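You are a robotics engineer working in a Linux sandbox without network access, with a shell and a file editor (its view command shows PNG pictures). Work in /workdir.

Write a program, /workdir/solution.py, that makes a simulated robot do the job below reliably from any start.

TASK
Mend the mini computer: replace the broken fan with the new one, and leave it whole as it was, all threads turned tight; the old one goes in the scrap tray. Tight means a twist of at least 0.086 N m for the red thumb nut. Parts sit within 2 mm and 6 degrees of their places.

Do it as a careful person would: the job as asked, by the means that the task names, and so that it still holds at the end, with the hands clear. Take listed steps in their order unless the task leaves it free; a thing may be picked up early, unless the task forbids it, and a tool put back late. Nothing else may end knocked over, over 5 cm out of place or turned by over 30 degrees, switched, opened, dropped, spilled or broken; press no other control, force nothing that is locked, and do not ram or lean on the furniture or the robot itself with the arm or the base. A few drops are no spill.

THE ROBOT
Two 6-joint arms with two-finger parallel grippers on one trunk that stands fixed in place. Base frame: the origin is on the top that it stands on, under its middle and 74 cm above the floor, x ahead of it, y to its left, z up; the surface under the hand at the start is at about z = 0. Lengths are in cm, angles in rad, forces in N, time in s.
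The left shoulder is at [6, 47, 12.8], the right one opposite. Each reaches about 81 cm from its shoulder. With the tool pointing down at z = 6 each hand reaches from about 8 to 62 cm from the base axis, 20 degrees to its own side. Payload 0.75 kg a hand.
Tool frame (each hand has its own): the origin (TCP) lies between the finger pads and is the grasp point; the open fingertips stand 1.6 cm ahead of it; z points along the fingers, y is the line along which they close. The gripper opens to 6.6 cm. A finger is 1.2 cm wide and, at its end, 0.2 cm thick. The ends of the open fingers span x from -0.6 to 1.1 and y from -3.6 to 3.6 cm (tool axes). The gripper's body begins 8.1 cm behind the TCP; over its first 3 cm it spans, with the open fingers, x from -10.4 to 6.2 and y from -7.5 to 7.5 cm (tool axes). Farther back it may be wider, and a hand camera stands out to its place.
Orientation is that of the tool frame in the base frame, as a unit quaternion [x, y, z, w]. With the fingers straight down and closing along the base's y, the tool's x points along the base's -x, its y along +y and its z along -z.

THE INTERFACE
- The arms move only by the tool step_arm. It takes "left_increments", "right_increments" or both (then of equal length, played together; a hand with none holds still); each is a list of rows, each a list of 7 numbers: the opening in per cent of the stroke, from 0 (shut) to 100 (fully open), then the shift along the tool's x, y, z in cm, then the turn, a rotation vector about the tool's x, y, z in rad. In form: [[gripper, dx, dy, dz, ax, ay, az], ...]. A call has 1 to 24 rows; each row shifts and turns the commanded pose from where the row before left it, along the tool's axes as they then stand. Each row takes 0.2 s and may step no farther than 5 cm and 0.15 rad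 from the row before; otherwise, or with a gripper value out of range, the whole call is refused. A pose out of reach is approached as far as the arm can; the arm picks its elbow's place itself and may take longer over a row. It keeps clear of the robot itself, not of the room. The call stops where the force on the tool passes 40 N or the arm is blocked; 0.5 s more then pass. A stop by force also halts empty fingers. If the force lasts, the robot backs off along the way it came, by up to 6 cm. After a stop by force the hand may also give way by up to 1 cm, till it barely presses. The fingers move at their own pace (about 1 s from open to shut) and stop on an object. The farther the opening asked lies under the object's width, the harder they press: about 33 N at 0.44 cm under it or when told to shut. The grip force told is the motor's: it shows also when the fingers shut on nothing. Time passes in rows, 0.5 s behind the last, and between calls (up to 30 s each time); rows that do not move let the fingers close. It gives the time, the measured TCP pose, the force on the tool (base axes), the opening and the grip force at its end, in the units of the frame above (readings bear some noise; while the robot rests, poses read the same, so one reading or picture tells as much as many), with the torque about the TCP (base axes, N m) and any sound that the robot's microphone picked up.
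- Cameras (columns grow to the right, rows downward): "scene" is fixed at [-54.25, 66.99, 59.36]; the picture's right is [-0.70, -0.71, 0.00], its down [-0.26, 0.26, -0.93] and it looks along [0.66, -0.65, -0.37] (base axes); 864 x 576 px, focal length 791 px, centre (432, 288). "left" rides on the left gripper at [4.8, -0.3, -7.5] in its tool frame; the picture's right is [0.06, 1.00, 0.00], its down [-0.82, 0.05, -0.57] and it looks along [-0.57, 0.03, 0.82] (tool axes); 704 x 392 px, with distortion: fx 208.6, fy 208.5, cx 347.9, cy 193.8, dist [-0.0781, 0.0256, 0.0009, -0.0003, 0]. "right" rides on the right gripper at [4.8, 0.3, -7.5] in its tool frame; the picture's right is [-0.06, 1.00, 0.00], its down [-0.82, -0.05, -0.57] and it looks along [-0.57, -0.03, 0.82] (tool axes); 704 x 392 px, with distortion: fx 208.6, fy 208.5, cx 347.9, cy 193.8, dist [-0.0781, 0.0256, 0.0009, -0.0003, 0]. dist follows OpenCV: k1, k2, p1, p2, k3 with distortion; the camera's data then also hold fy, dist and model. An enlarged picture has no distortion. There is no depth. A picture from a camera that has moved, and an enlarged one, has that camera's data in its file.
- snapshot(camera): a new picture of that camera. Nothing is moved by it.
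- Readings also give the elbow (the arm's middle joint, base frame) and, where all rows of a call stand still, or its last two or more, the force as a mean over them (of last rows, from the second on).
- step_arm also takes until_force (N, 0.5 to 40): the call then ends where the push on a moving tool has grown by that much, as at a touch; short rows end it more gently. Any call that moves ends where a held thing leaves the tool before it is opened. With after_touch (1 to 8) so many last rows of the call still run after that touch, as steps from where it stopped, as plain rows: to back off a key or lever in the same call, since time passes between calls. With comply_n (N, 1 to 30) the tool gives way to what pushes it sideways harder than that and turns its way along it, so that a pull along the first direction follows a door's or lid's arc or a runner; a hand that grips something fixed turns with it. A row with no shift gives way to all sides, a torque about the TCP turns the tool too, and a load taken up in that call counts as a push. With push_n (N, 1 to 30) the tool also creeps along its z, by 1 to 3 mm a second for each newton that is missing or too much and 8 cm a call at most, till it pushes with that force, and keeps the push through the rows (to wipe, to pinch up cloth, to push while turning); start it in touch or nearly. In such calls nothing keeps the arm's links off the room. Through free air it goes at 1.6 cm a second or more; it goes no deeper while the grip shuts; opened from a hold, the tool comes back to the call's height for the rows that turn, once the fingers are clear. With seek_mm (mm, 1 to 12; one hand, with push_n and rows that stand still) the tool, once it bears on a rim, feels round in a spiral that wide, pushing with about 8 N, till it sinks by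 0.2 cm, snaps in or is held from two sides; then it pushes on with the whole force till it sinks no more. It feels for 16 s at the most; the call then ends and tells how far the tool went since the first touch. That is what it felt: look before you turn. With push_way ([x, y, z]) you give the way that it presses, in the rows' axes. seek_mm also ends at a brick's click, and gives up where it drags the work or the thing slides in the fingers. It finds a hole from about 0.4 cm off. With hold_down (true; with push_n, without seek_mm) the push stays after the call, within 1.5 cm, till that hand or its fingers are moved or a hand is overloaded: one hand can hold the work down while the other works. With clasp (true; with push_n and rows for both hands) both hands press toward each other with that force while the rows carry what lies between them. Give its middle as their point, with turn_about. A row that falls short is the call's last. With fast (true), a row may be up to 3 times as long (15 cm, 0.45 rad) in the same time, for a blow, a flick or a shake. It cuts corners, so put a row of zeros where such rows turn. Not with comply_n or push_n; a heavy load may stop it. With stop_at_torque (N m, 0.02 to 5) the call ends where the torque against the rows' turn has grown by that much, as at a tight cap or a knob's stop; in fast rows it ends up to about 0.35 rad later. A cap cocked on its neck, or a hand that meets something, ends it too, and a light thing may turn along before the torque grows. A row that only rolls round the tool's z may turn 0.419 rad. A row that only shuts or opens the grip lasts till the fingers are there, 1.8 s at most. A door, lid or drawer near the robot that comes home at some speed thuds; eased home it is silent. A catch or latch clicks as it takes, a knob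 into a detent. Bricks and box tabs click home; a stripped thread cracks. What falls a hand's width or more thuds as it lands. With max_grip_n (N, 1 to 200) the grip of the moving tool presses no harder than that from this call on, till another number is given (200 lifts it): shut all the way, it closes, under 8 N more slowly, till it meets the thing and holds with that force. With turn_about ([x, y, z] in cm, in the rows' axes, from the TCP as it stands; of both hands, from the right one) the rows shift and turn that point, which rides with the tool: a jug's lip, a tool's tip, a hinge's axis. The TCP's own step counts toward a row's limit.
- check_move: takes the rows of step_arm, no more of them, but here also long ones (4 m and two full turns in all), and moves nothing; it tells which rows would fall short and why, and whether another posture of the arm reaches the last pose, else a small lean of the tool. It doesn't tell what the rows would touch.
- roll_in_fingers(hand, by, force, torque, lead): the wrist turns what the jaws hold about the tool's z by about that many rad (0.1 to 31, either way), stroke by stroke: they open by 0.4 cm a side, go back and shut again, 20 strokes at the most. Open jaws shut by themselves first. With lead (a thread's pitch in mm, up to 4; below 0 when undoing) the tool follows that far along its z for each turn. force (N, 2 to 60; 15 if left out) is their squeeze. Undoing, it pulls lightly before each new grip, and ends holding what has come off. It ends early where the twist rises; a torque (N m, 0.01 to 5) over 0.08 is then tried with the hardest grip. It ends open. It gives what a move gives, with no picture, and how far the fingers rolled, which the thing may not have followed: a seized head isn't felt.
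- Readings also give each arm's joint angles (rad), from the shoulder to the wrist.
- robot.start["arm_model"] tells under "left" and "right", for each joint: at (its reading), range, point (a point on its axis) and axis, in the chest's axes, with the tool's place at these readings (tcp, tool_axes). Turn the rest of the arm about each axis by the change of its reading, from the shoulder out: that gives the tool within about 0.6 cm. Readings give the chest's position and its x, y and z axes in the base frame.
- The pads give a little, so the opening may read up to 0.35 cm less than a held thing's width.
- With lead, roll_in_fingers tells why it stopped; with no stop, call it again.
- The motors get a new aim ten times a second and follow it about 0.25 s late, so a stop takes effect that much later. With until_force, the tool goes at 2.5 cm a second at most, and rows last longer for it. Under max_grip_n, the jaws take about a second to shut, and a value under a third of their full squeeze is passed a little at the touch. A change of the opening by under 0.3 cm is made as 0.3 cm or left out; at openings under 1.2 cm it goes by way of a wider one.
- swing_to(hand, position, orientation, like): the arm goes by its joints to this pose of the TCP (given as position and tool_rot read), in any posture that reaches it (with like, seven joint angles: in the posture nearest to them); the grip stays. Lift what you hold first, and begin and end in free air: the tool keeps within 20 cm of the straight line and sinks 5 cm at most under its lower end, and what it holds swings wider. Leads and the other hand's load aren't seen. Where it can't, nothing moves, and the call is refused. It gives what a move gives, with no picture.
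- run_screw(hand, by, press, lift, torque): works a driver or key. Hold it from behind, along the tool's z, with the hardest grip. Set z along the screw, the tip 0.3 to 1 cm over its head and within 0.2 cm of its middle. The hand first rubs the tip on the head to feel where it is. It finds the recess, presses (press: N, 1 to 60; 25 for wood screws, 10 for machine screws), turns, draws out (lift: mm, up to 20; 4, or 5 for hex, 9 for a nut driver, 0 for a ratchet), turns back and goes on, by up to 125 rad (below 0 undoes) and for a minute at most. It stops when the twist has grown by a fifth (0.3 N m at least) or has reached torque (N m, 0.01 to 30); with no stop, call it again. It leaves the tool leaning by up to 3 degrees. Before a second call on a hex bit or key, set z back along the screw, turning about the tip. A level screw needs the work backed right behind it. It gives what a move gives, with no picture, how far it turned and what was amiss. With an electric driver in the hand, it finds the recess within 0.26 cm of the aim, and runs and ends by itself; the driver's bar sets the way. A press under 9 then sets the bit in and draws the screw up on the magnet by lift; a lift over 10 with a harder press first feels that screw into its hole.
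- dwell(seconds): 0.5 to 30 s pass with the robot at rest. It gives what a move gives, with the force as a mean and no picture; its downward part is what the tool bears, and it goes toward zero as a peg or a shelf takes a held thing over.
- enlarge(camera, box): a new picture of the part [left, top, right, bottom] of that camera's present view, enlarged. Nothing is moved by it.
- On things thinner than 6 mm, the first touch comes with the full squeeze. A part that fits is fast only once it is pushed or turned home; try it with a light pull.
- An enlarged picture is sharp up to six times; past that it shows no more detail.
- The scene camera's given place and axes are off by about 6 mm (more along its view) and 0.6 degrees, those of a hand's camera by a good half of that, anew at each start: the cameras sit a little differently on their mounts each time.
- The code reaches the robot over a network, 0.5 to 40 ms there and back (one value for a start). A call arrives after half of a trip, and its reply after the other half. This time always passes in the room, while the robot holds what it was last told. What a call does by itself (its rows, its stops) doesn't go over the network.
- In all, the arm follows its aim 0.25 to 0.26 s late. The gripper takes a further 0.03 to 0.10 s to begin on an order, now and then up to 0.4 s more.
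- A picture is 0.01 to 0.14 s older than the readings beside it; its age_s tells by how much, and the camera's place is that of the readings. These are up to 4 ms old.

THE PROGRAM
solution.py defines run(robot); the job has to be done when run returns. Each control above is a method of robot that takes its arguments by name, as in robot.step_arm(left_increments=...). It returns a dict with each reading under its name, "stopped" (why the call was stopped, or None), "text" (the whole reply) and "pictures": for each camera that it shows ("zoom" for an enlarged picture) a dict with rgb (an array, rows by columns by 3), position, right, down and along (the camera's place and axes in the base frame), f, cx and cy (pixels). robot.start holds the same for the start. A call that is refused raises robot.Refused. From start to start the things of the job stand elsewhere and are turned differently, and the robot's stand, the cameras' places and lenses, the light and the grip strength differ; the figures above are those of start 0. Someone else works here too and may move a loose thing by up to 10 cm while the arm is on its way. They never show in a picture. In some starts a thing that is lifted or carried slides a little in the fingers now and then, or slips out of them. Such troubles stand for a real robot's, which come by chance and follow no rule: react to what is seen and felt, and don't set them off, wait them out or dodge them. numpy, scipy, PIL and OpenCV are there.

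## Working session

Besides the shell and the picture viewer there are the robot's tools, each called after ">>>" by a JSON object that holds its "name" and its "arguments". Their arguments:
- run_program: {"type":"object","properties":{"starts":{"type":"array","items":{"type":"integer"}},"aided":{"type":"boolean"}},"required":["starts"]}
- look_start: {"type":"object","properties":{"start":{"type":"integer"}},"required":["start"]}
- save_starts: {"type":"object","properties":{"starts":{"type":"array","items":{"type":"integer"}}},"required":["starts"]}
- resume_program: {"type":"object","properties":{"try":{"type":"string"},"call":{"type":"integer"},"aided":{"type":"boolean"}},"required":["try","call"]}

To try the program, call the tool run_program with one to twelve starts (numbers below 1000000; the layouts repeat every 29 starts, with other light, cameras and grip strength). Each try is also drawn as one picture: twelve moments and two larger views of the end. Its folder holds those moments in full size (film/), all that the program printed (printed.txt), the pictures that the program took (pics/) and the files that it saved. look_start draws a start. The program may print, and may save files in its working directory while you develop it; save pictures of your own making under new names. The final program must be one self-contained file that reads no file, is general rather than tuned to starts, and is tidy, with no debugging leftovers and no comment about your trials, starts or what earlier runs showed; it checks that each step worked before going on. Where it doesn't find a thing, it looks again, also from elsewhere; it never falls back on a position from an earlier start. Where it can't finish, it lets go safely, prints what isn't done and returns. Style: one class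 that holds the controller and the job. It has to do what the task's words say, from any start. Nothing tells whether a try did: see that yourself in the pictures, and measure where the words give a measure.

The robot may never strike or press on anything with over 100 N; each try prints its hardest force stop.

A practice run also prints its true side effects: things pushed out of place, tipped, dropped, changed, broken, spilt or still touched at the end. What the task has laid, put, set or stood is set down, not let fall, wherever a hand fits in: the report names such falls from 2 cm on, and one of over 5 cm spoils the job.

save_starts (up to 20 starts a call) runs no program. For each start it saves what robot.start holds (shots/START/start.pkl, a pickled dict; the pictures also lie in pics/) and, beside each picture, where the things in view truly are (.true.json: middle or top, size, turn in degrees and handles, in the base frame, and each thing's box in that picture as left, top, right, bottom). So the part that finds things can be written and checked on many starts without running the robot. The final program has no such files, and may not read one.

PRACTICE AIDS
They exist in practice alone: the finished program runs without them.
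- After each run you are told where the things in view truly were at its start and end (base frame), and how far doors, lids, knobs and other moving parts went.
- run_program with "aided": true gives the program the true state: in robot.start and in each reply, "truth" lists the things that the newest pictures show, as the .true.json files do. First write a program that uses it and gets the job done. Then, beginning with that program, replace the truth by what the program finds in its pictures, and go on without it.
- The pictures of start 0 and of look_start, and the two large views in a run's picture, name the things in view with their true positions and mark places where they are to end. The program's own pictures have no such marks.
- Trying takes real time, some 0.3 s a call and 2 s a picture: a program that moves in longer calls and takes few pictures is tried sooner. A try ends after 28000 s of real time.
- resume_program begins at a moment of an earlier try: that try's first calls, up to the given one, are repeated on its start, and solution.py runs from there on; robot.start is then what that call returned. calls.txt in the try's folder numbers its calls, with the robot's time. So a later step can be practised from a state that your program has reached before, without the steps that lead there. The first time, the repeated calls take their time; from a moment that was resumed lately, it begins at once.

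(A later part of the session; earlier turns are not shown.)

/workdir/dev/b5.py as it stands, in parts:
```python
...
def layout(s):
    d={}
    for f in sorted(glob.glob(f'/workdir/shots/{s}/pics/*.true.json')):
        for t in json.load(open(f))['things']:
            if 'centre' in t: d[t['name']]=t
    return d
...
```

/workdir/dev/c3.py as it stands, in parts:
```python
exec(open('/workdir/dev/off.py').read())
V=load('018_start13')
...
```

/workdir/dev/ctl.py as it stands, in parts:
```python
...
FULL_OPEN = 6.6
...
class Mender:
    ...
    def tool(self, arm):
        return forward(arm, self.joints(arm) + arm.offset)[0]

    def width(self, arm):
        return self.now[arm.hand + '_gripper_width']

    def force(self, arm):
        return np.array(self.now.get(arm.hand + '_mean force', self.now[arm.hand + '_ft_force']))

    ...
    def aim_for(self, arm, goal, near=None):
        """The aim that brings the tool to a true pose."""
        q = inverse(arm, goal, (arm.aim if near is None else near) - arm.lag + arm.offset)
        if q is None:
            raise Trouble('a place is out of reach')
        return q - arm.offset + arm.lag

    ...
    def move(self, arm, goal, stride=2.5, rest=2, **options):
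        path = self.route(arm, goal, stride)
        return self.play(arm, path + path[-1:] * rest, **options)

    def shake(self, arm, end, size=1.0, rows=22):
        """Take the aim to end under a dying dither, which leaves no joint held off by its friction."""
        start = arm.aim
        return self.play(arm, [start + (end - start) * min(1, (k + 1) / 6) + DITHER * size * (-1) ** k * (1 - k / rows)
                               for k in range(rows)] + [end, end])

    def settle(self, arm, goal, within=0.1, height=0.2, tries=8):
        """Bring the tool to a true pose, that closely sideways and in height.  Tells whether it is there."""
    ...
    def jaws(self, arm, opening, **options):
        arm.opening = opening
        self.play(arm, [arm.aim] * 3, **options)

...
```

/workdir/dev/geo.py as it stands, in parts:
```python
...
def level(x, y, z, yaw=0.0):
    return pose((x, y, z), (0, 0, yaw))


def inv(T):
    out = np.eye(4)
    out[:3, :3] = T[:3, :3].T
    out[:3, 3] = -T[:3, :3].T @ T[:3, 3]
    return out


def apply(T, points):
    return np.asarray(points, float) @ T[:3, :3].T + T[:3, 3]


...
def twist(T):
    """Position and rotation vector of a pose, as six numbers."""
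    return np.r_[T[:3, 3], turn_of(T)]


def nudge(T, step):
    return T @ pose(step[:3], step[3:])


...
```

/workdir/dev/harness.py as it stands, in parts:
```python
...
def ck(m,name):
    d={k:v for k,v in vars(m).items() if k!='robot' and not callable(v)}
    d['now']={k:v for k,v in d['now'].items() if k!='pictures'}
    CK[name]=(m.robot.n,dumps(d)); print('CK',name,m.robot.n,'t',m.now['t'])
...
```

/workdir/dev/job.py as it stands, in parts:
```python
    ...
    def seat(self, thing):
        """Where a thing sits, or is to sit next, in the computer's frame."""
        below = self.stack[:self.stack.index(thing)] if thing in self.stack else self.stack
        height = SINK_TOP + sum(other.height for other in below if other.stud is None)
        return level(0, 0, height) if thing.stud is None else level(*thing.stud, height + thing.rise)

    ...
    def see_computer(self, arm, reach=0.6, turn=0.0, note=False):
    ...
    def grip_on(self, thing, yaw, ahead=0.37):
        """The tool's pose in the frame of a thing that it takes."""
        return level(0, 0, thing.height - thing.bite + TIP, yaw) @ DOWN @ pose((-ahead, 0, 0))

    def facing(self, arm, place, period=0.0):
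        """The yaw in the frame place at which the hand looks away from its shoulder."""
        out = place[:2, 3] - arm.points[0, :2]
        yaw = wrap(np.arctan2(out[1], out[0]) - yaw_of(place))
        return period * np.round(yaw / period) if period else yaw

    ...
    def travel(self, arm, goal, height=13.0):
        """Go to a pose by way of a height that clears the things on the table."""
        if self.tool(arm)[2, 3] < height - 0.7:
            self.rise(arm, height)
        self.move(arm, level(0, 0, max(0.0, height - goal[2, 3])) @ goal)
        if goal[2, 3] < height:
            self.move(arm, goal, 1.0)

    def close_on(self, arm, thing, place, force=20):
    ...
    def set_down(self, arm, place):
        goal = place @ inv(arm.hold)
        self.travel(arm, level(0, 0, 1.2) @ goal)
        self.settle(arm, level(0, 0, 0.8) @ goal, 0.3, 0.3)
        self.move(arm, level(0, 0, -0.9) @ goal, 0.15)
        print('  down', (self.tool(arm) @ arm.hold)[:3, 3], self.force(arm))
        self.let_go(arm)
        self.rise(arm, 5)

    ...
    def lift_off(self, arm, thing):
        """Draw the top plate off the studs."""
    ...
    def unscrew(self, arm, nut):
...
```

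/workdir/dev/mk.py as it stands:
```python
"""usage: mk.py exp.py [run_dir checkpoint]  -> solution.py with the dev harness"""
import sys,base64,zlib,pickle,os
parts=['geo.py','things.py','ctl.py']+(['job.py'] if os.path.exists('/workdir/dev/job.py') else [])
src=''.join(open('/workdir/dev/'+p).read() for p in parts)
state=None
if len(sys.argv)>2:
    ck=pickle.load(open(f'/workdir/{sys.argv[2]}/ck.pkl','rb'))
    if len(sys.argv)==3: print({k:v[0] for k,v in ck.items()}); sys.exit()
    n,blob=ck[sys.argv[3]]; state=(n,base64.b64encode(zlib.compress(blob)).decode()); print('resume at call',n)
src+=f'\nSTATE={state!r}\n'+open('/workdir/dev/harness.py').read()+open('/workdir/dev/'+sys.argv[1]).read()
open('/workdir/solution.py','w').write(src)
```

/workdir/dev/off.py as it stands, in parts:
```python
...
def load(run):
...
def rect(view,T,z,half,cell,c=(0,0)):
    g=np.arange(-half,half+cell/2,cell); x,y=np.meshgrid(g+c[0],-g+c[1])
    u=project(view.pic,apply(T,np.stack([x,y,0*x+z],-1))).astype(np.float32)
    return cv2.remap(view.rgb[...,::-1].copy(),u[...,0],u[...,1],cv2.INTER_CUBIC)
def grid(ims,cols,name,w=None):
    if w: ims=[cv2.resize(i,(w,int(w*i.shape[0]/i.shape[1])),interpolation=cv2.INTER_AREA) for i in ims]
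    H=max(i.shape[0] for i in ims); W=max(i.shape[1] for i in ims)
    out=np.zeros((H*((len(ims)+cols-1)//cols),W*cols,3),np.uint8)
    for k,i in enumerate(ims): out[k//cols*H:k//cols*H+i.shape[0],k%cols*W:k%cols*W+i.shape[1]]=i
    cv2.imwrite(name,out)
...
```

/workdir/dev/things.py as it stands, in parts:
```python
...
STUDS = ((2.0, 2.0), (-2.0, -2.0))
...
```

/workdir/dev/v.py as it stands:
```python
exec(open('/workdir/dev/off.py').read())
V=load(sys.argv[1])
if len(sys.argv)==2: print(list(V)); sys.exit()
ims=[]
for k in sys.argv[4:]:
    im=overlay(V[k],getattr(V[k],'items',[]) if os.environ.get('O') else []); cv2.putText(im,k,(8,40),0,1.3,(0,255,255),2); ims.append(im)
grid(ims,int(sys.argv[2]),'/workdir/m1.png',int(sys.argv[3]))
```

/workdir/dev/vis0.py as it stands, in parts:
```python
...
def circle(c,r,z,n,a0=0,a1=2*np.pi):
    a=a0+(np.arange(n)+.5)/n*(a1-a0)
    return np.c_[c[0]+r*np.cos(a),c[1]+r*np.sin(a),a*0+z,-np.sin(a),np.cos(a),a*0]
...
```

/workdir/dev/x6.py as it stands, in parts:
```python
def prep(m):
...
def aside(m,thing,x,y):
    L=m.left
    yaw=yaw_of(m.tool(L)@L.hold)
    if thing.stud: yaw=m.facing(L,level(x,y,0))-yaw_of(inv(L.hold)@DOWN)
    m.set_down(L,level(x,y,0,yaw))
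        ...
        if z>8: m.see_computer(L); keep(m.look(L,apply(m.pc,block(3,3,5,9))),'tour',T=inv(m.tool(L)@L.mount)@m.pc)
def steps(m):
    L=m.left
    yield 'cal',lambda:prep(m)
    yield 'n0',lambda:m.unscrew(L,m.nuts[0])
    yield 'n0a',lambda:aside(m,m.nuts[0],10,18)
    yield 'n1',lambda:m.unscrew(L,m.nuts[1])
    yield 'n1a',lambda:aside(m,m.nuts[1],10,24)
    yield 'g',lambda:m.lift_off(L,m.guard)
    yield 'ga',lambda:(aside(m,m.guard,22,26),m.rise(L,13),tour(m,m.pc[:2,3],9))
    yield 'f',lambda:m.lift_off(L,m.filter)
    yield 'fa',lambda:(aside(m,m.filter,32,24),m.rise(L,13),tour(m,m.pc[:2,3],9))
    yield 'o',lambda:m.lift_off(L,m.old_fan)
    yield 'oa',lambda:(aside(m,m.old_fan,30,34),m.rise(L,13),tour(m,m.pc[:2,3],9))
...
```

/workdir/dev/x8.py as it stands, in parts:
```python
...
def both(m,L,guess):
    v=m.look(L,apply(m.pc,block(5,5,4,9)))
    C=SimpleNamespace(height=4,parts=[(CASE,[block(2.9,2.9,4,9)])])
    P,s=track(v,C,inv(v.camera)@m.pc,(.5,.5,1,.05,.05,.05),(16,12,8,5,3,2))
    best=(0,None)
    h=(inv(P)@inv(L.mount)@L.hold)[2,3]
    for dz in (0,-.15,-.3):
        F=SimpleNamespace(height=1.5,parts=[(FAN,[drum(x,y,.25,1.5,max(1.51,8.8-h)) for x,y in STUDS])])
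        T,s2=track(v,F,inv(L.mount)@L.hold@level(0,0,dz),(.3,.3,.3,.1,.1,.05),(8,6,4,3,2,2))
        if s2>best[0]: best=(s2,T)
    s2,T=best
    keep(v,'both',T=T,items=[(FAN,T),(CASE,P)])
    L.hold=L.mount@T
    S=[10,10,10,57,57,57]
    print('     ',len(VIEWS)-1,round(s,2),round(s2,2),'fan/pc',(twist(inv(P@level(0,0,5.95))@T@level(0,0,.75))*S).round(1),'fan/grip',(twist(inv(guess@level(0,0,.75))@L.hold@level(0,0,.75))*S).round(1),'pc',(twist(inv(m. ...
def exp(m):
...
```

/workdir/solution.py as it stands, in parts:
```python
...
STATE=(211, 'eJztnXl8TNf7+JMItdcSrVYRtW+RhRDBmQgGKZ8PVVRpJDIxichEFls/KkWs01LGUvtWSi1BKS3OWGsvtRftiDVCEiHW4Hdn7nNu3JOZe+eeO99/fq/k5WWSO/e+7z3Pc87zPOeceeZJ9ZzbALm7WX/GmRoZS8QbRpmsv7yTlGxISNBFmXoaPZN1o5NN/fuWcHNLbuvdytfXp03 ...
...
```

View /workdir/m1.png

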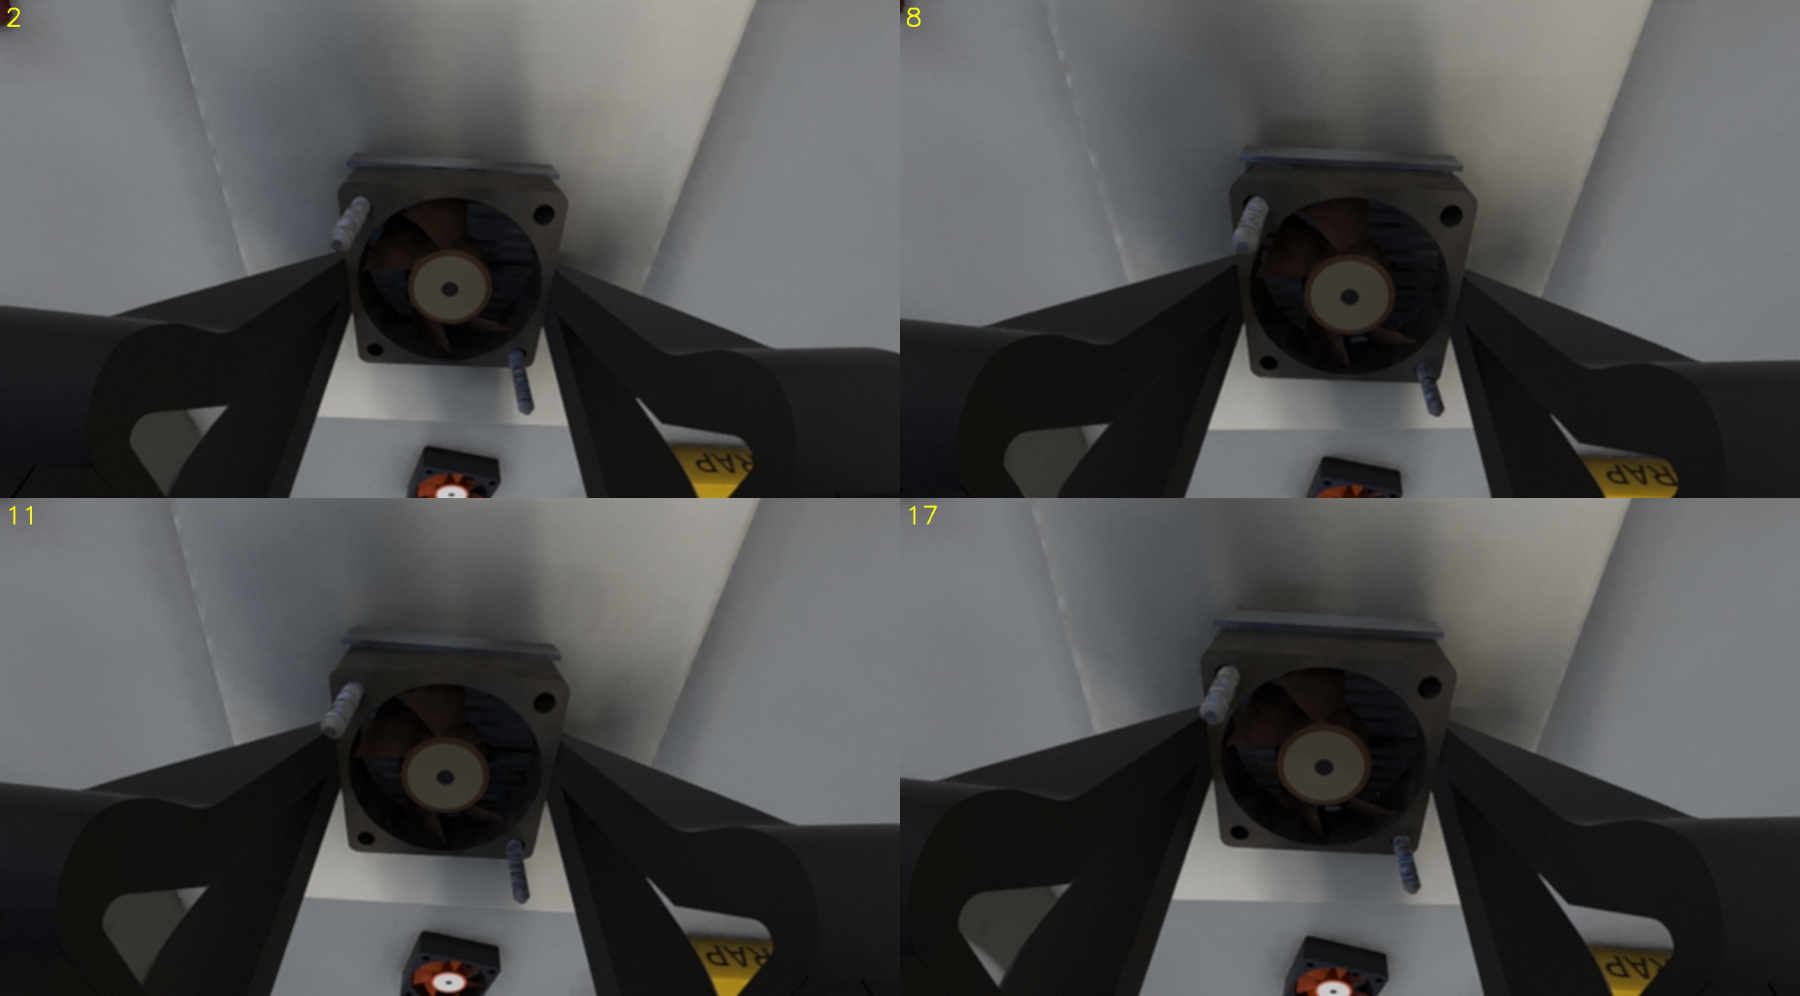

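```bash
cd /workdir; grep -n -A12 -E "^== (g|f|o)$" runs/017_start13/printed.txt | cut -c1-180; cat > dev/c4.py <<'EOF'
exec(open('/workdir/dev/off.py').read())
V=load('019_start13')
ims=[]
for k in '2 8 11 20 26 29 35'.split():
    v=V[k]; T=v.T
    for c in((-2,-2),(2,2)):
        im=rect(v,T,1.5,.9,.007,c); im=np.clip(im*2.5,0,255).astype(np.uint8); cv2.putText(im,k+str(c),(5,25),0,.7,(0,255,255),2); cv2.circle(im,(128,128),32,(0,255,0),1); ims.append(im)
grid(ims[0::2]+ims[1::2],7,'m1.png')
EOF
python3 dev/c4.py
```

```text
83:== g
84- pc 24 0.97 [22.559  8.679  7.839] [-105.105    0.15 ]
85-  settle 1 [ 0.3 -0.5  0.7  0.4 -0.2  0.1]
86- pc 25 0.94 [22.559  8.665  7.823] [-105.18     0.097]
87-  settle 1 [ 0.5 -0.5  0.4 -0.   0.1  0.1]
88-  shut 4.91 17.6 [ 0.692 -0.243 -0.052]
89-  lifted [ 0.313 -0.152  0.899  0.012  0.017  0.002] [-0.13 -0.44 -2.66]
90- load 26 0.64 [ 0.854  0.109  0.149  0.301 -0.221  0.163]
91-CK g 143 t 349.1
92-== ga
93-  settle 1 [-1.8  0.6  0.1 -0.1 -0.6  0.1]
94-  down [22.149 25.573 -0.137] [-5.22  3.94 19.08]
95- pc 27 1.0 [22.501  8.646  7.781] [-105.109    0.101]
--
101:== f
102- pc 37 1.0 [22.583  8.679  7.813] [-105.176    0.13 ]
103-  settle 1 [ 1.2  1.2 -0.2  0.2  0.4 -0.2]
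104- pc 38 1.0 [22.562  8.637  7.818] [-105.127    0.219]
105-  settle 9 [-0.2 -0.7  0.2 -0.1 -0.   0.2]
106-  shut 4.91 17.1 [0.095 0.301 0.027]
107-  lifted [ 0.185 -0.13   0.604  0.01   0.013  0.003] [ 0.11  0.14 -2.77]
108- load 39 0.78 [ 0.814  0.079 -0.73   0.471 -6.045  0.078]
109-CK f 187 t 459.8
110-== fa
111-  settle 1 [-0.7 -1.  -1.2  0.2 -0.3 -0.3]
112-  down [32.278 23.572 -0.132] [-0.72 -0.1  10.04]
113- pc 40 0.98 [22.508  8.712  7.793] [-104.999    0.09 ]
--
119:== o
120- pc 50 0.96 [22.551  8.72   7.815] [-105.103    0.071]
121-  settle 1 [ 1.3  1.1  1.  -0.1  0.3  0. ]
122- pc 51 0.93 [22.517  8.702  7.788] [-105.157    0.137]
123-  settle 5 [ 0.4 -0.8 -0.2  0.1 -0.   0.1]
124-  shut 4.91 18.1 [-0.097  0.74  -0.1  ]
125-  lifted [ 0.678 -0.482  2.522  0.043  0.049 -0.   ] [  1.03  -1.45 -16.81]
126- load 52 0.78 [ 1.388  0.196 -0.28   0.577 -6.904  0.276]
127-CK o 228 t 551.9
128-== oa
129-CUT stopped in row 10 (left hand): the force on the tool passed its limit at 50 N (the readings are from after the stop); the commanded pose is now the measured one []
130-CUT stopped in row 4 (left hand): the force on the tool passed its limit at 50 N (the readings are from after the stop); the commanded pose is now the measured one []
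131-CUT stopped in row 4 (left hand): the force on the tool passed its limit at 52 N (the readings are from after the stop); the commanded pose is now the measured one []
```

View /workdir/m1.png

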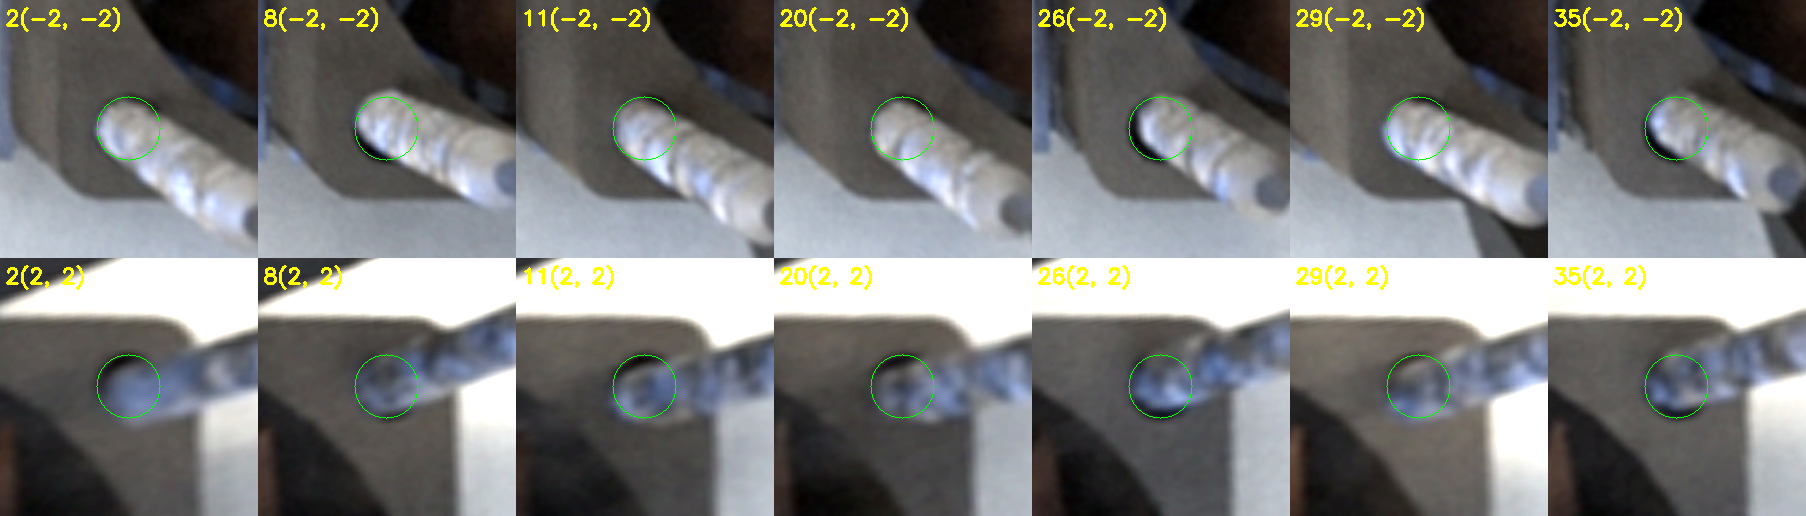

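```bash
cd /workdir; python3 - <<'EOF'
s=open('dev/x6.py').read(); t=open('dev/x8.py').read()
s=s[:s.index('def steps')]
t=t[:t.index('def exp')]
u='''
def pull(m):
    L=arm=m.left; thing=m.old_fan; thing.bite=1.1
    m.jaws(arm, FULL_OPEN)
    grip = m.seat(thing) @ m.grip_on(thing, m.facing(arm, m.pc, np.pi / 2))
    m.travel(arm, level(0, 0, 3.5) @ m.pc @ grip)
    m.see_computer(arm, 1.5, 0.1)
    m.move(arm, m.pc @ grip, 0.5); m.settle(arm, m.pc @ grip, 0.2, 0.2); m.see_computer(arm)
    m.settle(arm, m.pc @ grip, 0.07, 0.1, 20)
    m.close_on(arm, thing, m.pc @ m.seat(thing),14); h0=L.hold.copy()
    both(m,L,h0)
    G=lambda h:m.pc@level(0,0,h)@grip
    fix=np.zeros(6)
    for h in np.arange(.4,2.5,.4):
        m.shake(L,m.aim_for(L,nudge(G(h),fix)),1,10)
        miss=twist(inv(G(h))@m.tool(L)); fix-=miss*[.8,.8,0,.8,.8,.8]
        print(round(h,2),(miss*[10,10,10,57,57,57]).round(1),m.force(L).round(1),m.now['left_wrist_torque'],[l for l in m.now['text'].split('\\n') if 'sound' in l or 'heard' in l])
        both(m,L,h0)
def steps(m):
    L=m.left
    yield 'cal',lambda:prep(m)
    yield 'n0',lambda:m.unscrew(L,m.nuts[0])
    yield 'n0a',lambda:aside(m,m.nuts[0],5,21)
    yield 'n1',lambda:m.unscrew(L,m.nuts[1])
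    yield 'n1a',lambda:aside(m,m.nuts[1],7,27)
    yield 'g',lambda:m.lift_off(L,m.guard)
    yield 'ga',lambda:aside(m,m.guard,19,31)
    yield 'f',lambda:m.lift_off(L,m.filter)
    yield 'fa',lambda:aside(m,m.filter,29,33)
    yield 'o',lambda:pull(m)
def exp(m):
    if not STATE: m.done=[]
    for name,f in steps(m):
        if name not in m.done:
            print('==',name); f(); m.done.append(name); ck(m,name)
'''
open('dev/x9.py','w').write(s+t+u)
j=open('dev/job.py').read().replace("level(0, 0, -0.9) @ goal, 0.15","level(0, 0, -0.4) @ goal, 0.15"); open('dev/job.py','w').write(j)
EOF
python3 dev/mk.py x9.py; python3 - <<'EOF'
exec(open('/workdir/dev/b5.py').read().split("if __name__")[0])
for s in range(29):
    d=layout(s); t=d['mini computer']; print(s,t['centre'][:2],t['yaw'],[ (n,d[n]['centre'][:2]) for n in('new fan','scrap tray') if n in d])
EOF
```

```text
0 [19.9, 2.5] -38.0 [('new fan', [36.7, -12.6]), ('scrap tray', [31.2, -25.9])]
1 [22.3, 14.4] -45.0 [('new fan', [40.8, 3.9]), ('scrap tray', [27.5, -17.3])]
2 [24.4, 7.1] -38.0 [('new fan', [21.4, -11.2]), ('scrap tray', [33.1, -24.4])]
3 [20.2, 8.7] -21.0 [('new fan', [15.9, -4.9]), ('scrap tray', [37.8, -17.6])]
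4 [33.2, 4.8] -96.0 [('new fan', [10.4, -16.8]), ('scrap tray', [16.4, -0.9])]
5 [17.4, -2.6] -122.0 [('new fan', [19.2, -26.2]), ('scrap tray', [36.2, -15.3])]
6 [34.5, -0.6] -98.0 [('new fan', [14.4, -1.6]), ('scrap tray', [34.8, -19.6])]
7 [23.6, 2.0] -94.0 [('new fan', [26.8, -26.4]), ('scrap tray', [10.5, -25.0])]
8 [33.1, 1.9] -135.0 [('new fan', [29.2, -13.9]), ('scrap tray', [22.4, -26.0])]
9 [15.7, 13.7] -33.0 [('new fan', [14.3, -4.9]), ('scrap tray', [18.7, -23.4])]
10 [23.7, 3.2] -123.0 [('new fan', [30.5, -19.7]), ('scrap tray', [21.6, -33.3])]
11 [30.9, 0.4] -136.0 [('new fan', [25.0, -28.2]), ('scrap tray', [8.6, -16.6])]
12 [20.4, 10.5] -138.0 [('new fan', [29.3, -13.4]), ('scrap tray', [15.4, -16.9])]
13 [22.1, 8.7] -104.0 [('new fan', [18.7, -8.7]), ('scrap tray', [34.9, -15.4])]
14 [16.6, 7.1] -137.0 [('new fan', [37.5, 0.1]), ('scrap tray', [24.9, -16.2])]
15 [28.5, 8.7] -45.0 [('new fan', [32.5, -10.4]), ('scrap tray', [14.8, -12.6])]
16 [24.4, 8.1] -122.0 [('new fan', [19.5, -9.1]), ('scrap tray', [36.6, -16.5])]
17 [28.4, 10.9] -141.0 [('new fan', [25.0, -10.8]), ('scrap tray', [12.3, -15.8])]
18 [24.1, 10.7] -57.0 [('new fan', [14.5, -4.6]), ('scrap tray', [35.3, -12.8])]
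19 [27.0, 1.7] -106.0 [('new fan', [6.0, -8.6]), ('scrap tray', [25.6, -28.2])]
20 [22.8, 6.9] -106.0 [('new fan', [32.8, -12.5]), ('scrap tray', [38.4, -26.1])]
21 [20.6, 8.9] -69.0 [('new fan', [36.0, 6.7]), ('scrap tray', [28.6, -12.4])]
22 [16.2, 8.6] -122.0 [('new fan', [14.0, -13.8]), ('scrap tray', [22.2, -30.0])]
23 [14.3, 12.0] -177.0 [('new fan', [-3.5, -14.4]), ('scrap tray', [20.4, -18.3])]
24 [16.7, 4.2] -122.0 [('new fan', [32.4, -7.2]), ('scrap tray', [28.0, -25.0])]
25 [19.0, 13.4] -85.0 [('new fan', [30.0, -1.8])]
26 [14.2, 15.6] -79.0 [('new fan', [13.2, -8.2]), ('scrap tray', [20.7, -27.8])]
27 [26.5, 14.3] -104.0 [('new fan', [30.8, -2.3]), ('scrap tray', [23.9, -22.9])]
28 [18.2, -2.6] -56.0 [('new fan', [25.9, -19.6]), ('scrap tray', [28.0, -33.4])]
```

>>> {"name": "run_program", "arguments": {"starts": [1,9], "aided": true}}

```text
start 1: the program ran to its end; ended at 508 s after 201 calls; force stops 0; side effects: mc fan old is still touched; picture: runs/020_start1/film.png
truly, at the start (base frame, cm): mini computer middle [22.3, 14.4, 4.4], turned -45.0 degrees; new fan middle [40.8, 3.9, 0.8], turned 122.0 degrees; dust filter middle [22.3, 14.4, 7.0], turned -45.0 degrees; finger guard middle [22.3, 14.4, 7.5], turned -45.0 degrees; red thumb nut middle [19.4, 14.4, 8.3], turned -45.0 degrees; red thumb nut middle [25.1, 14.4, 8.3], turned -45.0 degrees; broken fan middle [22.3, 14.4, 5.9], turned -45.0 degrees; scrap tray top [27.5, -17.3, 0.4], turned -58.0 degrees; scrap tray middle [27.5, -17.3, 1.4], turned -58.0 degrees
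truly, at the end (base frame, cm): mini computer middle [22.3, 14.7, 4.8], turned -43.0 degrees; new fan middle [40.8, 3.9, 0.8], turned 122.0 degrees; dust filter middle [29.0, 32.8, 0.3], turned -43.0 degrees; finger guard middle [18.9, 30.9, 0.3], turned -43.0 degrees; red thumb nut middle [6.6, 26.9, 0.6], turned -71.0 degrees; red thumb nut middle [4.6, 21.0, 0.6], turned -82.0 degrees; broken fan middle [22.3, 14.8, 6.7], turned -43.0 degrees; scrap tray top [27.5, -17.3, 0.4], turned -58.0 degrees; scrap tray middle [27.5, -17.3, 1.4], turned -58.0 degrees; leaflet middle [57.6, 9.4, 13.3], turned -91.0 degrees
ttle 2 [-0.9  0.2 -0.1  0.  -0.2  0.1]
  shut 4.91 17.3 [ 0.127 -0.276 -0.03 ]
  lifted [ 0.214  0.157  0.618 -0.003  0.01   0.001] [-0.11 -0.34 -3.33]
 load 26 0.68 [-0.135  0.054  0.072 -0.433 -0.012 -0.121]
CK g 147 t 378.6
== ga
  settle 2 [-1.5  0.4 -0.4  0.  -0.3  0. ]
  down [19.307 30.76  -0.024] [-2.11  1.73 12.52]
CK ga 155 t 401.6
== f
 pc 27 0.98 [22.967 14.62   7.821] [-42.024   0.16 ]
  settle 2 [ 1.1  0.2  1.3 -0.2  0.1 -0.2]
 pc 28 0.97 [22.932 14.635  7.808] [-42.033   0.135]
  settle 1 [ 0.6 -0.4 -0.1 -0.2  0.1  0.4]
  shut 4.91 17.9 [-0.103  0.075  0.073]
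  lifted [ 0.189  0.035  0.594 -0.006  0.014  0.002] [-0.23 -0.58 -2.82]
 load 29 0.84 [-0.014  0.08   0.2    0.098  0.133 -0.176]
CK f 168 t 433.7
== fa
  settle 2 [-0.2  0.4 -0.5  0.1  0.  -0.1]
  down [29.354 32.902  0.054] [0.31 0.53 5.3 ]
CK fa 176 t 456.7
== o
 pc 30 0.98 [22.933 14.649  7.834] [-42.059   0.109]
  settle 2 [ 0.1 -0.7  0.5 -0.  -0.1 -0. ]
 pc 31 0.98 [22.918 14.619  7.83 ] [-42.043   0.189]
  settle 2 [-0.6  0.3  0.2 -0.1  0.   0. ]
  shut 4.91 12.3 [ 0.118 -0.134 -0.027]
      32 1.0 0.97 fan/pc [-0.   0.1  0.  -0.1  0.2 -0. ] fan/grip [ 0.1  0.1  0.2  0.1  0.3 -0.1] pc [-0.   0.3  0.2  0.1  0.  -0. ]
0.4 [-0.4  0.2  3.9 -0.1  0.2  0. ] [ 0.8 -2.2 -7.5] [-0.13, -0.27, 0.09] []
      33 1.0 0.96 fan/pc [-0.1  0.   0.3  0.1 -0.3 -0.2] fan/grip [ 0.1  0.1  0.1  0.1 -0.4 -0.1] pc [-0.1  0.3  0.1  0.1  0.1  0. ]
0.8 [ 1.2  0.1  7.6 -0.2  0.6 -0.1] [ 1.7 -3.4 -7.9] [-0.03, -0.27, 0.04] []
      34 1.0 0.95 fan/pc [-1.6  0.   0.9  0.5 -1.3  0. ] fan/grip [ 0.3  0.1 -0.   0.4 -1.8 -0.1] pc [-0.   0.3 -0.3  0.1  0.1 -0. ]
1.2 [ 2.8 -0.5 10.3 -0.2  0.8  0.5] [ 0.7 -5.6 -8.2] [0.15, -0.17, 0.04] []
      35 1.0 0.95 fan/pc [-3.2 -0.2  1.9  0.8 -3.2 -0.6] fan/grip [ 0.3  0.1 -0.3  0.7 -4.  -0. ] pc [-0.  -0.2 -0.3 -0.   0.   0.1]
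1.6 [ 2.5  0.5 12.6 -0.4  0.7  0.1] [  0.6  -2.5 -11. ] [0.22, -0.25, 0.07] []
      36 1.0 0.97 fan/pc [-2.9  0.3  3.   1.2 -4.9 -0.3] fan/grip [ 0.4  0.1 -0.6  0.9 -5.5 -0. ] pc [-0.   0.5  0.1  0.1  0.1  0.2]
2.0 [ 1.6  0.9 14.9 -0.2  0.5  0.1] [  0.7  -1.  -13.6] [0.09, -0.09, -0.06] []
      37 0.98 0.98 fan/pc [-1.9  1.   3.5  1.4 -4.9 -0.3] fan/grip [ 0.3  0.1 -1.   1.2 -5.3 -0. ] pc [-0.1  0.1  0.9  0.   0.1  0.2]
2.4 [ 0.4  1.2 16.  -0.   0.3 -0.2] [ -0.1  -0.8 -15.3] [-0.01, -0.13, -0.08] []
      38 0.98 0.98 fan/pc [-0.5  2.   3.8  1.3 -4.9 -0.3] fan/grip [ 0.3  0.1 -1.1  1.2 -5.6  0. ] pc [ 0.3 -0.8  3.3 -0.1 -0.4  0.6]
CK o 201 t 508.3

start 9: the program ran to its end; ended at 463 s after 182 calls; force stops 0; side effects: none; picture: runs/020_start9/film.png
truly, at the start (base frame, cm): mini computer middle [15.7, 13.7, 4.4], turned -33.0 degrees; new fan middle [14.3, -4.9, 0.8], turned 88.0 degrees; dust filter middle [15.7, 13.7, 7.0], turned -33.0 degrees; finger guard middle [15.7, 13.7, 7.5], turned -33.0 degrees; red thumb nut middle [12.9, 13.2, 8.3], turned -33.0 degrees; red thumb nut middle [18.5, 14.3, 8.3], turned -33.0 degrees; broken fan middle [15.7, 13.7, 5.9], turned -33.0 degrees; scrap tray top [18.7, -23.4, 0.4], turned -56.0 degrees; leaflet middle [43.5, -3.8, 13.3], turned -82.0 degrees; scrap tray middle [18.7, -23.4, 1.4], turned -56.0 degrees
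truly, at the end (base frame, cm): mini computer middle [15.5, 14.2, 4.4], turned -34.0 degrees; new fan middle [14.3, -4.9, 0.8], turned 88.0 degrees; dust filter middle [15.5, 14.1, 9.0], turned -38.0 degrees; finger guard middle [19.2, 30.2, 0.3], turned -32.0 degrees; red thumb nut middle [7.0, 25.8, 0.6], turned -45.0 degrees; red thumb nut middle [4.9, 19.8, 0.6], turned -76.0 degrees; broken fan middle [15.5, 14.2, 6.0], turned -34.0 degrees; scrap tray top [18.7, -23.4, 0.4], turned -56.0 degrees; leaflet middle [43.5, -3.8, 13.3], turned -82.0 degrees; scrap tray middle [18.7, -23.4, 1.4], turned -56.0 degrees
1 16.1 [-0.055 -0.263 -0.128]
 pc 19 0.97 [15.671 14.332  7.792] [-32.938   0.127]
  nut 0.199 0.91
  shut 1.51 16.2 [ 0.052 -0.313  0.1  ]
 pc 20 0.96 [15.664 14.337  7.786] [-32.896   0.24 ]
  nut 0.269 0.89
  shut 1.51 12.6 [-0.089  0.073  0.039]
 pc 21 0.96 [15.662 14.308  7.801] [-32.894   0.104]
  nut 0.331 0.94
  shut 1.51 16.1 [-0.297  0.275 -0.064]
  pull [0.095 0.009 0.184] [  2.26  -7.09 -11.54]
 pc 22 0.96 [15.653 14.304  7.778] [-32.897   0.229]
  nut 0.4 0.91
  shut 1.51 13.4 [ 0.022  0.239 -0.127]
  pull [ 0.005 -0.096  0.995] [-0.23 -2.29 -2.03]
 load 23 0.7 [ 0.686 -0.43   1.427 -0.682  0.106  0.   ]
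CK n1 127 t 318.6
== n1a
  settle 2 [ 0.1  0.9 -0.1 -0.3 -0.1 -0.2]
  down [ 7.166 26.581  0.103] [ 0.08  3.22 14.16]
CK n1a 135 t 344.4
== g
 pc 24 0.96 [15.593 14.333  7.816] [-33.031   0.128]
  settle 2 [ 0.4  0.1  0.5 -0.  -0.  -0. ]
 pc 25 0.94 [15.604 14.321  7.843] [-32.962   0.192]
  settle 1 [ 0.2 -0.7  0.1  0.2  0.1 -0.1]
  shut 4.9 19.3 [0.487 0.645 0.206]
  lifted [ 0.266  0.194  0.557 -0.009  0.011  0.   ] [ 0.01 -0.12 -3.28]
 load 26 0.65 [ 0.074  0.02   0.351 -0.005  0.03   0.066]
CK g 148 t 376.4
== ga
  settle 1 [-1.5 -1.5 -0.8  0.4 -0.5 -0.1]
  down [19.238 30.617  0.066] [-2.33  2.13 13.94]
CK ga 155 t 394.0
== f
 pc 27 0.98 [15.574 14.321  7.8  ] [-33.063   0.081]
  settle 1 [ 0.4  1.5 -0.4 -0.4 -0.1 -0.1]
 pc 28 0.97 [15.595 14.329  7.867] [-32.977   0.293]
  settle 3 [-0.5 -0.3  0.4  0.2  0.  -0.2]
  shut 4.9 17.4 [ 0.112  0.395 -0.007]
  lifted [ 0.439  0.422  1.425 -0.03   0.033 -0.001] [  1.01  -0.92 -13.61]
 load 29 0.56 [ 0.921  0.173 -3.222  1.186 -6.19   0.435]
CK f 169 t 431.6
== fa
CUT stopped in row 3 (left hand): the held thing left the tool; the commanded pose is now the measured one []
  settle 2 [ 0.4 -0.8  0.2  0.1  0.1  0.1]
  down [29.261 32.749 -0.078] [ 0.4  -0.67  1.92]
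CK fa 177 t 455.3
== o
  tracking 0.3947990543735225
Traceback (most recent call last):
  File "solution.py", line 790, in run
    try: exp(m)
         ~~~^^^
  File "solution.py", line 865, in exp
    print('==',name); f(); m.done.append(name); ck(m,name)
                      ~^^
  File "solution.py", line 860, in <lambda>
    yield 'o',lambda:pull(m)
                     ~~~~^^^
  File "solution.py", line 837, in pull
    m.see_computer(arm, 1.5, 0.1)
    ~~~~~~~~~~~~~~^^^^^^^^^^^^^^^
  File "solution.py", line 577, in see_computer
    raise Trouble('the computer is not to be seen')
<run_path>.Trouble: the computer is not to be seen
```

```bash
cd /workdir; python3 dev/v.py 020_start9 2 900 28 29 30; cp m1.png m2.png; python3 dev/v.py 020_start1 2 900 32 36 38; python3 - <<'EOF'
import cv2,numpy as np
a=cv2.imread('/workdir/m2.png'); b=cv2.imread('/workdir/m1.png'); h=a.shape[0]//2
a[h:,900:]=b[h:2*h,:900]; cv2.imwrite('/workdir/m1.png',a)
EOF
```

```text
(no output)
```

View /workdir/m1.png

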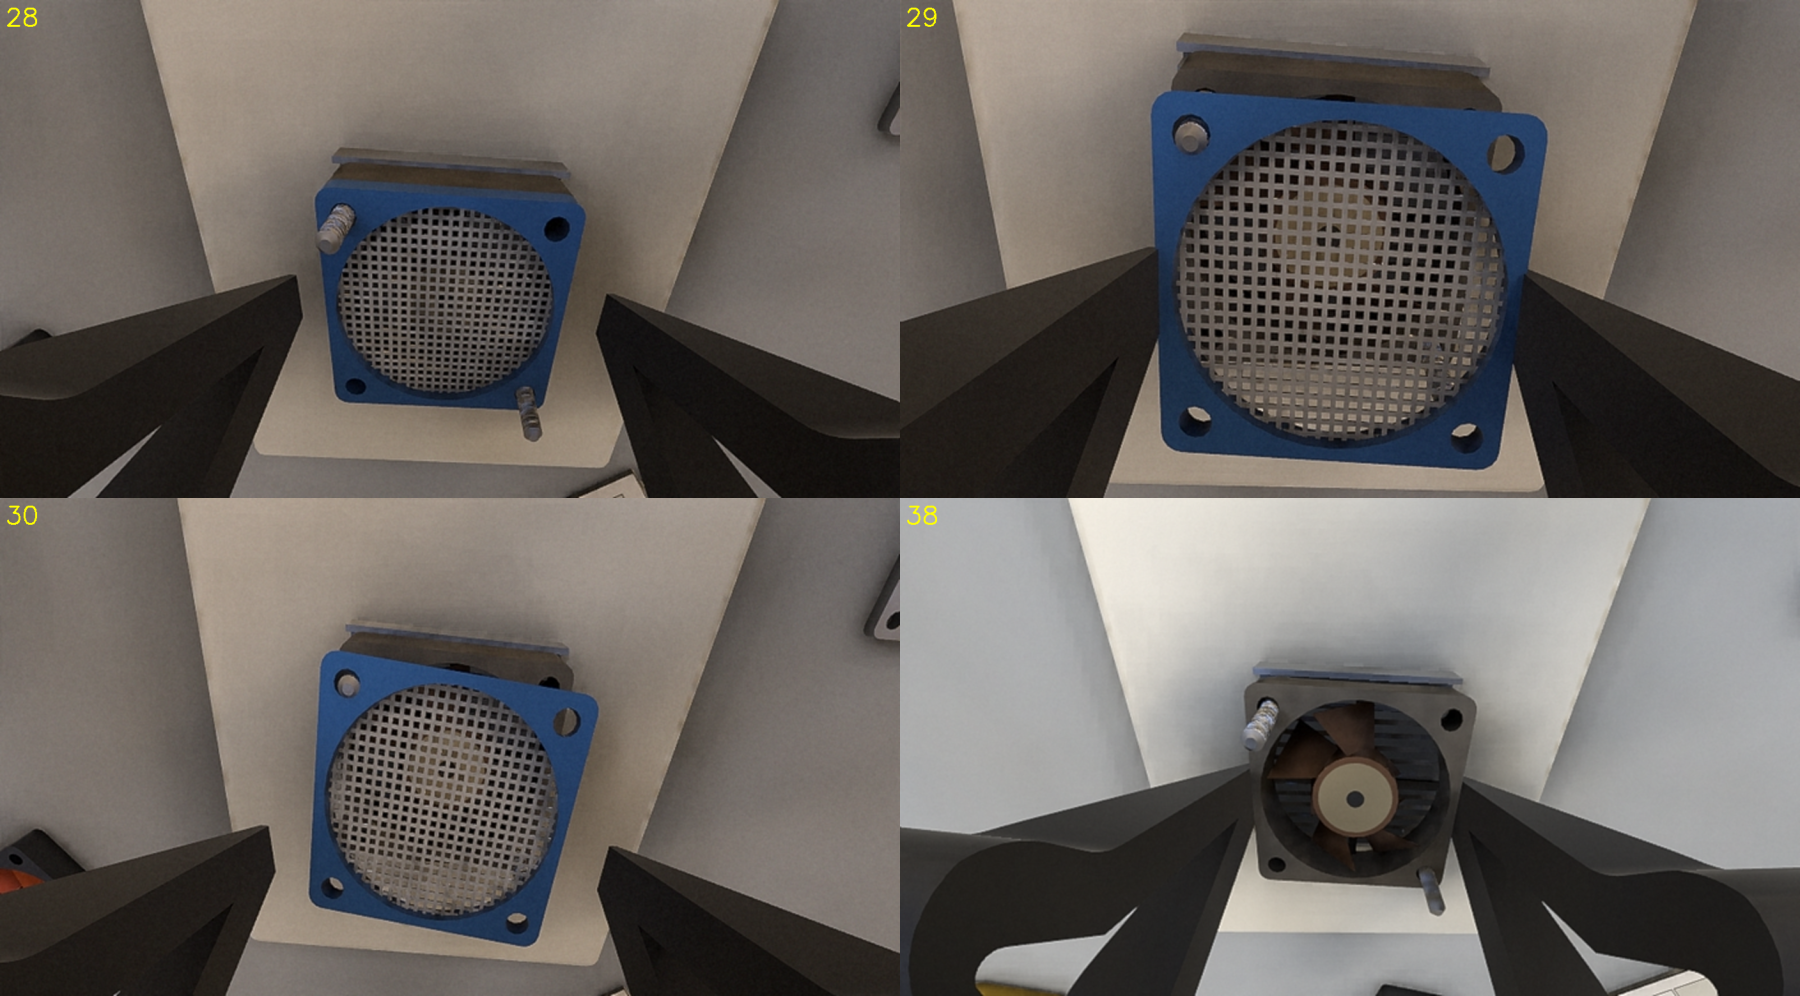

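```bash
cd /workdir; python3 - <<'EOF'
t=open('dev/x8.py').read(); t=t[:t.index('def exp')]
t=t.replace("'pc',(twist(inv(m.pc)@v.camera@P)*S).round(1))","'pc',(twist(inv(m.pc)@v.camera@P)*S).round(1),'studs',[round(10*(apply(inv(P)@T,(x,y,0))[2]-5.2),1) for x,y in STUDS])")
open('dev/both.py','w').write(t)
open('dev/x10.py','w').write('''exec_both
def grab(m,yaw,ahead,bite,force,side=0):
    L=arm=m.left; thing=m.old_fan; thing.bite=bite
    m.jaws(arm, FULL_OPEN)
    grip = m.seat(thing) @ m.grip_on(thing, m.facing(arm, m.pc, np.pi / 2)+yaw,ahead)
    m.travel(arm, level(0, 0, 3.5) @ m.pc @ grip)
    m.see_computer(arm, 1.5, 0.1)
    m.move(arm, m.pc @ grip, 0.5); m.settle(arm, m.pc @ grip, 0.2, 0.2); m.see_computer(arm)
    m.settle(arm, m.pc @ grip, 0.07, 0.1, 20)
    m.close_on(arm, thing, m.pc @ m.seat(thing),force); m.h0=L.hold.copy()
    both(m,L,m.h0)
    return grip
def tell(m,h,goal):
    L=m.left; miss=twist(inv(goal)@m.tool(L))
    print(round(h,2),(miss*[10,10,10,57,57,57]).round(1),m.force(L).round(1),m.now['left_wrist_torque'],m.width(L),[l for l in m.now['text'].split('\\n') if 'sound' in l or 'heard' in l])
    both(m,L,m.h0); return miss
def exp(m):
    L=m.left
    grip=grab(m,np.pi,.37,1.1,14)
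    out=m.pc[:2,3]-L.points[0,:2]; out/=np.linalg.norm(out)
    G=lambda h:m.pc@level(0,0,h)@grip
    for h in np.arange(.4,2.1,.4):
        m.shake(L,m.aim_for(L,level(*(out*h*.4),0)@G(h)),1,10)
        tell(m,h,G(h))
'''.replace('exec_both',t))
EOF
python3 dev/mk.py x10.py runs/020_start1 fa
```

```text
resume at call 176
```

>>> {"name": "resume_program", "arguments": {"try": "runs/020_start1", "call": 176, "aided": true}}

```text
start 1: the program ran to its end; ended at 509 s after 24 calls; force stops 0; side effects: mc fan old is still touched; picture: runs/021_start1/film.png
truly, at the start (base frame, cm): mini computer middle [22.3, 14.4, 4.4], turned -45.0 degrees; new fan middle [40.8, 3.9, 0.8], turned 122.0 degrees; dust filter middle [22.3, 14.4, 7.0], turned -45.0 degrees; finger guard middle [22.3, 14.4, 7.5], turned -45.0 degrees; red thumb nut middle [19.4, 14.4, 8.3], turned -45.0 degrees; red thumb nut middle [25.1, 14.4, 8.3], turned -45.0 degrees; broken fan middle [22.3, 14.4, 5.9], turned -45.0 degrees; scrap tray top [27.5, -17.3, 0.4], turned -58.0 degrees; scrap tray middle [27.5, -17.3, 1.4], turned -58.0 degrees
truly, at the end (base frame, cm): mini computer middle [22.1, 14.6, 4.7], turned -43.0 degrees; new fan middle [40.8, 3.9, 0.8], turned 122.0 degrees; dust filter middle [29.0, 32.8, 0.3], turned -43.0 degrees; finger guard middle [18.9, 30.9, 0.3], turned -43.0 degrees; red thumb nut middle [6.6, 26.9, 0.6], turned -71.0 degrees; red thumb nut middle [4.6, 21.0, 0.6], turned -82.0 degrees; broken fan middle [22.2, 14.6, 6.6], turned -44.0 degrees; scrap tray top [27.5, -17.3, 0.4], turned -58.0 degrees; scrap tray middle [27.5, -17.3, 1.4], turned -58.0 degrees; leaflet middle [57.6, 9.4, 13.3], turned -91.0 degrees
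 pc 0 1.0 [22.981 14.601  7.821] [-41.985   0.066]
  settle 3 [-0.4  0.4  0.5 -0.  -0.   0.2]
 pc 1 1.0 [22.961 14.586  7.806] [-42.195   0.26 ]
  settle 1 [0.3 0.1 0.3 0.  0.  0.1]
  shut 4.91 11.9 [ 0.148 -0.139  0.001]
      2 1.0 1.0 fan/pc [ 0.3  0.1 -0.1 -0.  -0.3  0. ] fan/grip [ 0.1 -0.1  0.1 -0.1 -0.2  0.2] pc [-0.  -0.2  0.2 -0.   0.   0. ] studs [np.float64(0.0), np.float64(-0.2)]
0.4 [ 0.2  0.1  3.8  0.1 -0.4 -0.1] [ 0.2 -2.3 -6.2] [-0.03, -0.1, 0.01] 4.91 []
      3 1.0 1.0 fan/pc [ 0.1  0.   0.4  0.2 -1.   0.3] fan/grip [ 0.2 -0.1 -0.   0.1 -1.4  0.2] pc [-0.  -0.2  0.1 -0.   0.   0.1] studs [np.float64(0.8), np.float64(-0.1)]
0.8 [-0.3  0.   6.6  0.3 -1.   0.2] [-0.4 -0.9 -6.3] [0.08, -0.08, 0.0] 4.91 []
      4 1.0 1.0 fan/pc [-0.5  0.   1.3  0.7 -2.7  0.2] fan/grip [ 0.3 -0.1 -0.3  0.4 -3.6  0.1] pc [-0.  -0.1  0.  -0.   0.  -0.1] studs [np.float64(2.5), np.float64(0.1)]
1.2 [-0.7  0.7  9.4  0.5 -1.5 -0. ] [ 0.6 -1.  -9.7] [0.15, -0.09, -0.02] 4.91 []
      5 1.0 1.0 fan/pc [-0.7 -0.2  2.3  1.3 -4.5 -0.2] fan/grip [ 0.5 -0.1 -0.6  0.7 -6.1  0.1] pc [ 0.1 -0.6 -0.2 -0.1 -0.1  0.3] studs [np.float64(4.3), np.float64(0.3)]
1.6 [-1.1  0.5 10.7  0.6 -2.   0.1] [ -1.9   2.7 -13.9] [-0.01, -0.06, -0.05] 4.91 []
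      6 1.0 0.99 fan/pc [-1.3  0.5  3.3  1.9 -5.4 -0.3] fan/grip [ 0.5 -0.1 -1.2  1.1 -7.5  0. ] pc [ 0.  -1.2  0.9 -0.2 -0.   0.3] studs [np.float64(5.9), np.float64(0.8)]
2.0 [-0.   0.9 12.2  0.6 -2.3  0.2] [ -0.7   0.9 -13.8] [0.1, 0.06, 0.0] 4.91 []
      7 1.0 1.0 fan/pc [-0.3  1.2  3.5  2.1 -5.2 -0.2] fan/grip [ 0.5 -0.1 -1.2  1.  -7.5  0. ] pc [ 0.  -2.7  3.2 -0.5 -0.1  0. ] studs [np.float64(6.2), np.float64(1.0)]
```

```bash
cd /workdir
python3 - <<'EOF'
s=open('dev/x10.py').read().replace("round(10*(apply(inv(P)@T,(x,y,0))[2]-5.2),1)","float(round(10*(apply(inv(P)@T,(x,y,0))[2]-5.2),1))")
s=s[:s.index('def exp')]
open('dev/both.py','w').write(s)
open('dev/x10.py','w').write(s+'''def exp(m):
    L=m.left
    grip=grab(m,0,-1.3,1.1,200)
    G=lambda h:m.pc@level(0,0,h)@grip
    fix=np.zeros(6); h=0
    for k in range(16):
        z=(inv(G(0))@m.tool(L))[2,3]
        h=min(h+.4,2.0-z)
        m.shake(L,m.aim_for(L,nudge(G(h),fix)),1,10)
        fix-=tell(m,h,G(h))*[.6,.6,0,.6,.6,.6]
''')
EOF
python3 dev/mk.py x10.py runs/020_start1 fa
```

```text
resume at call 176
```

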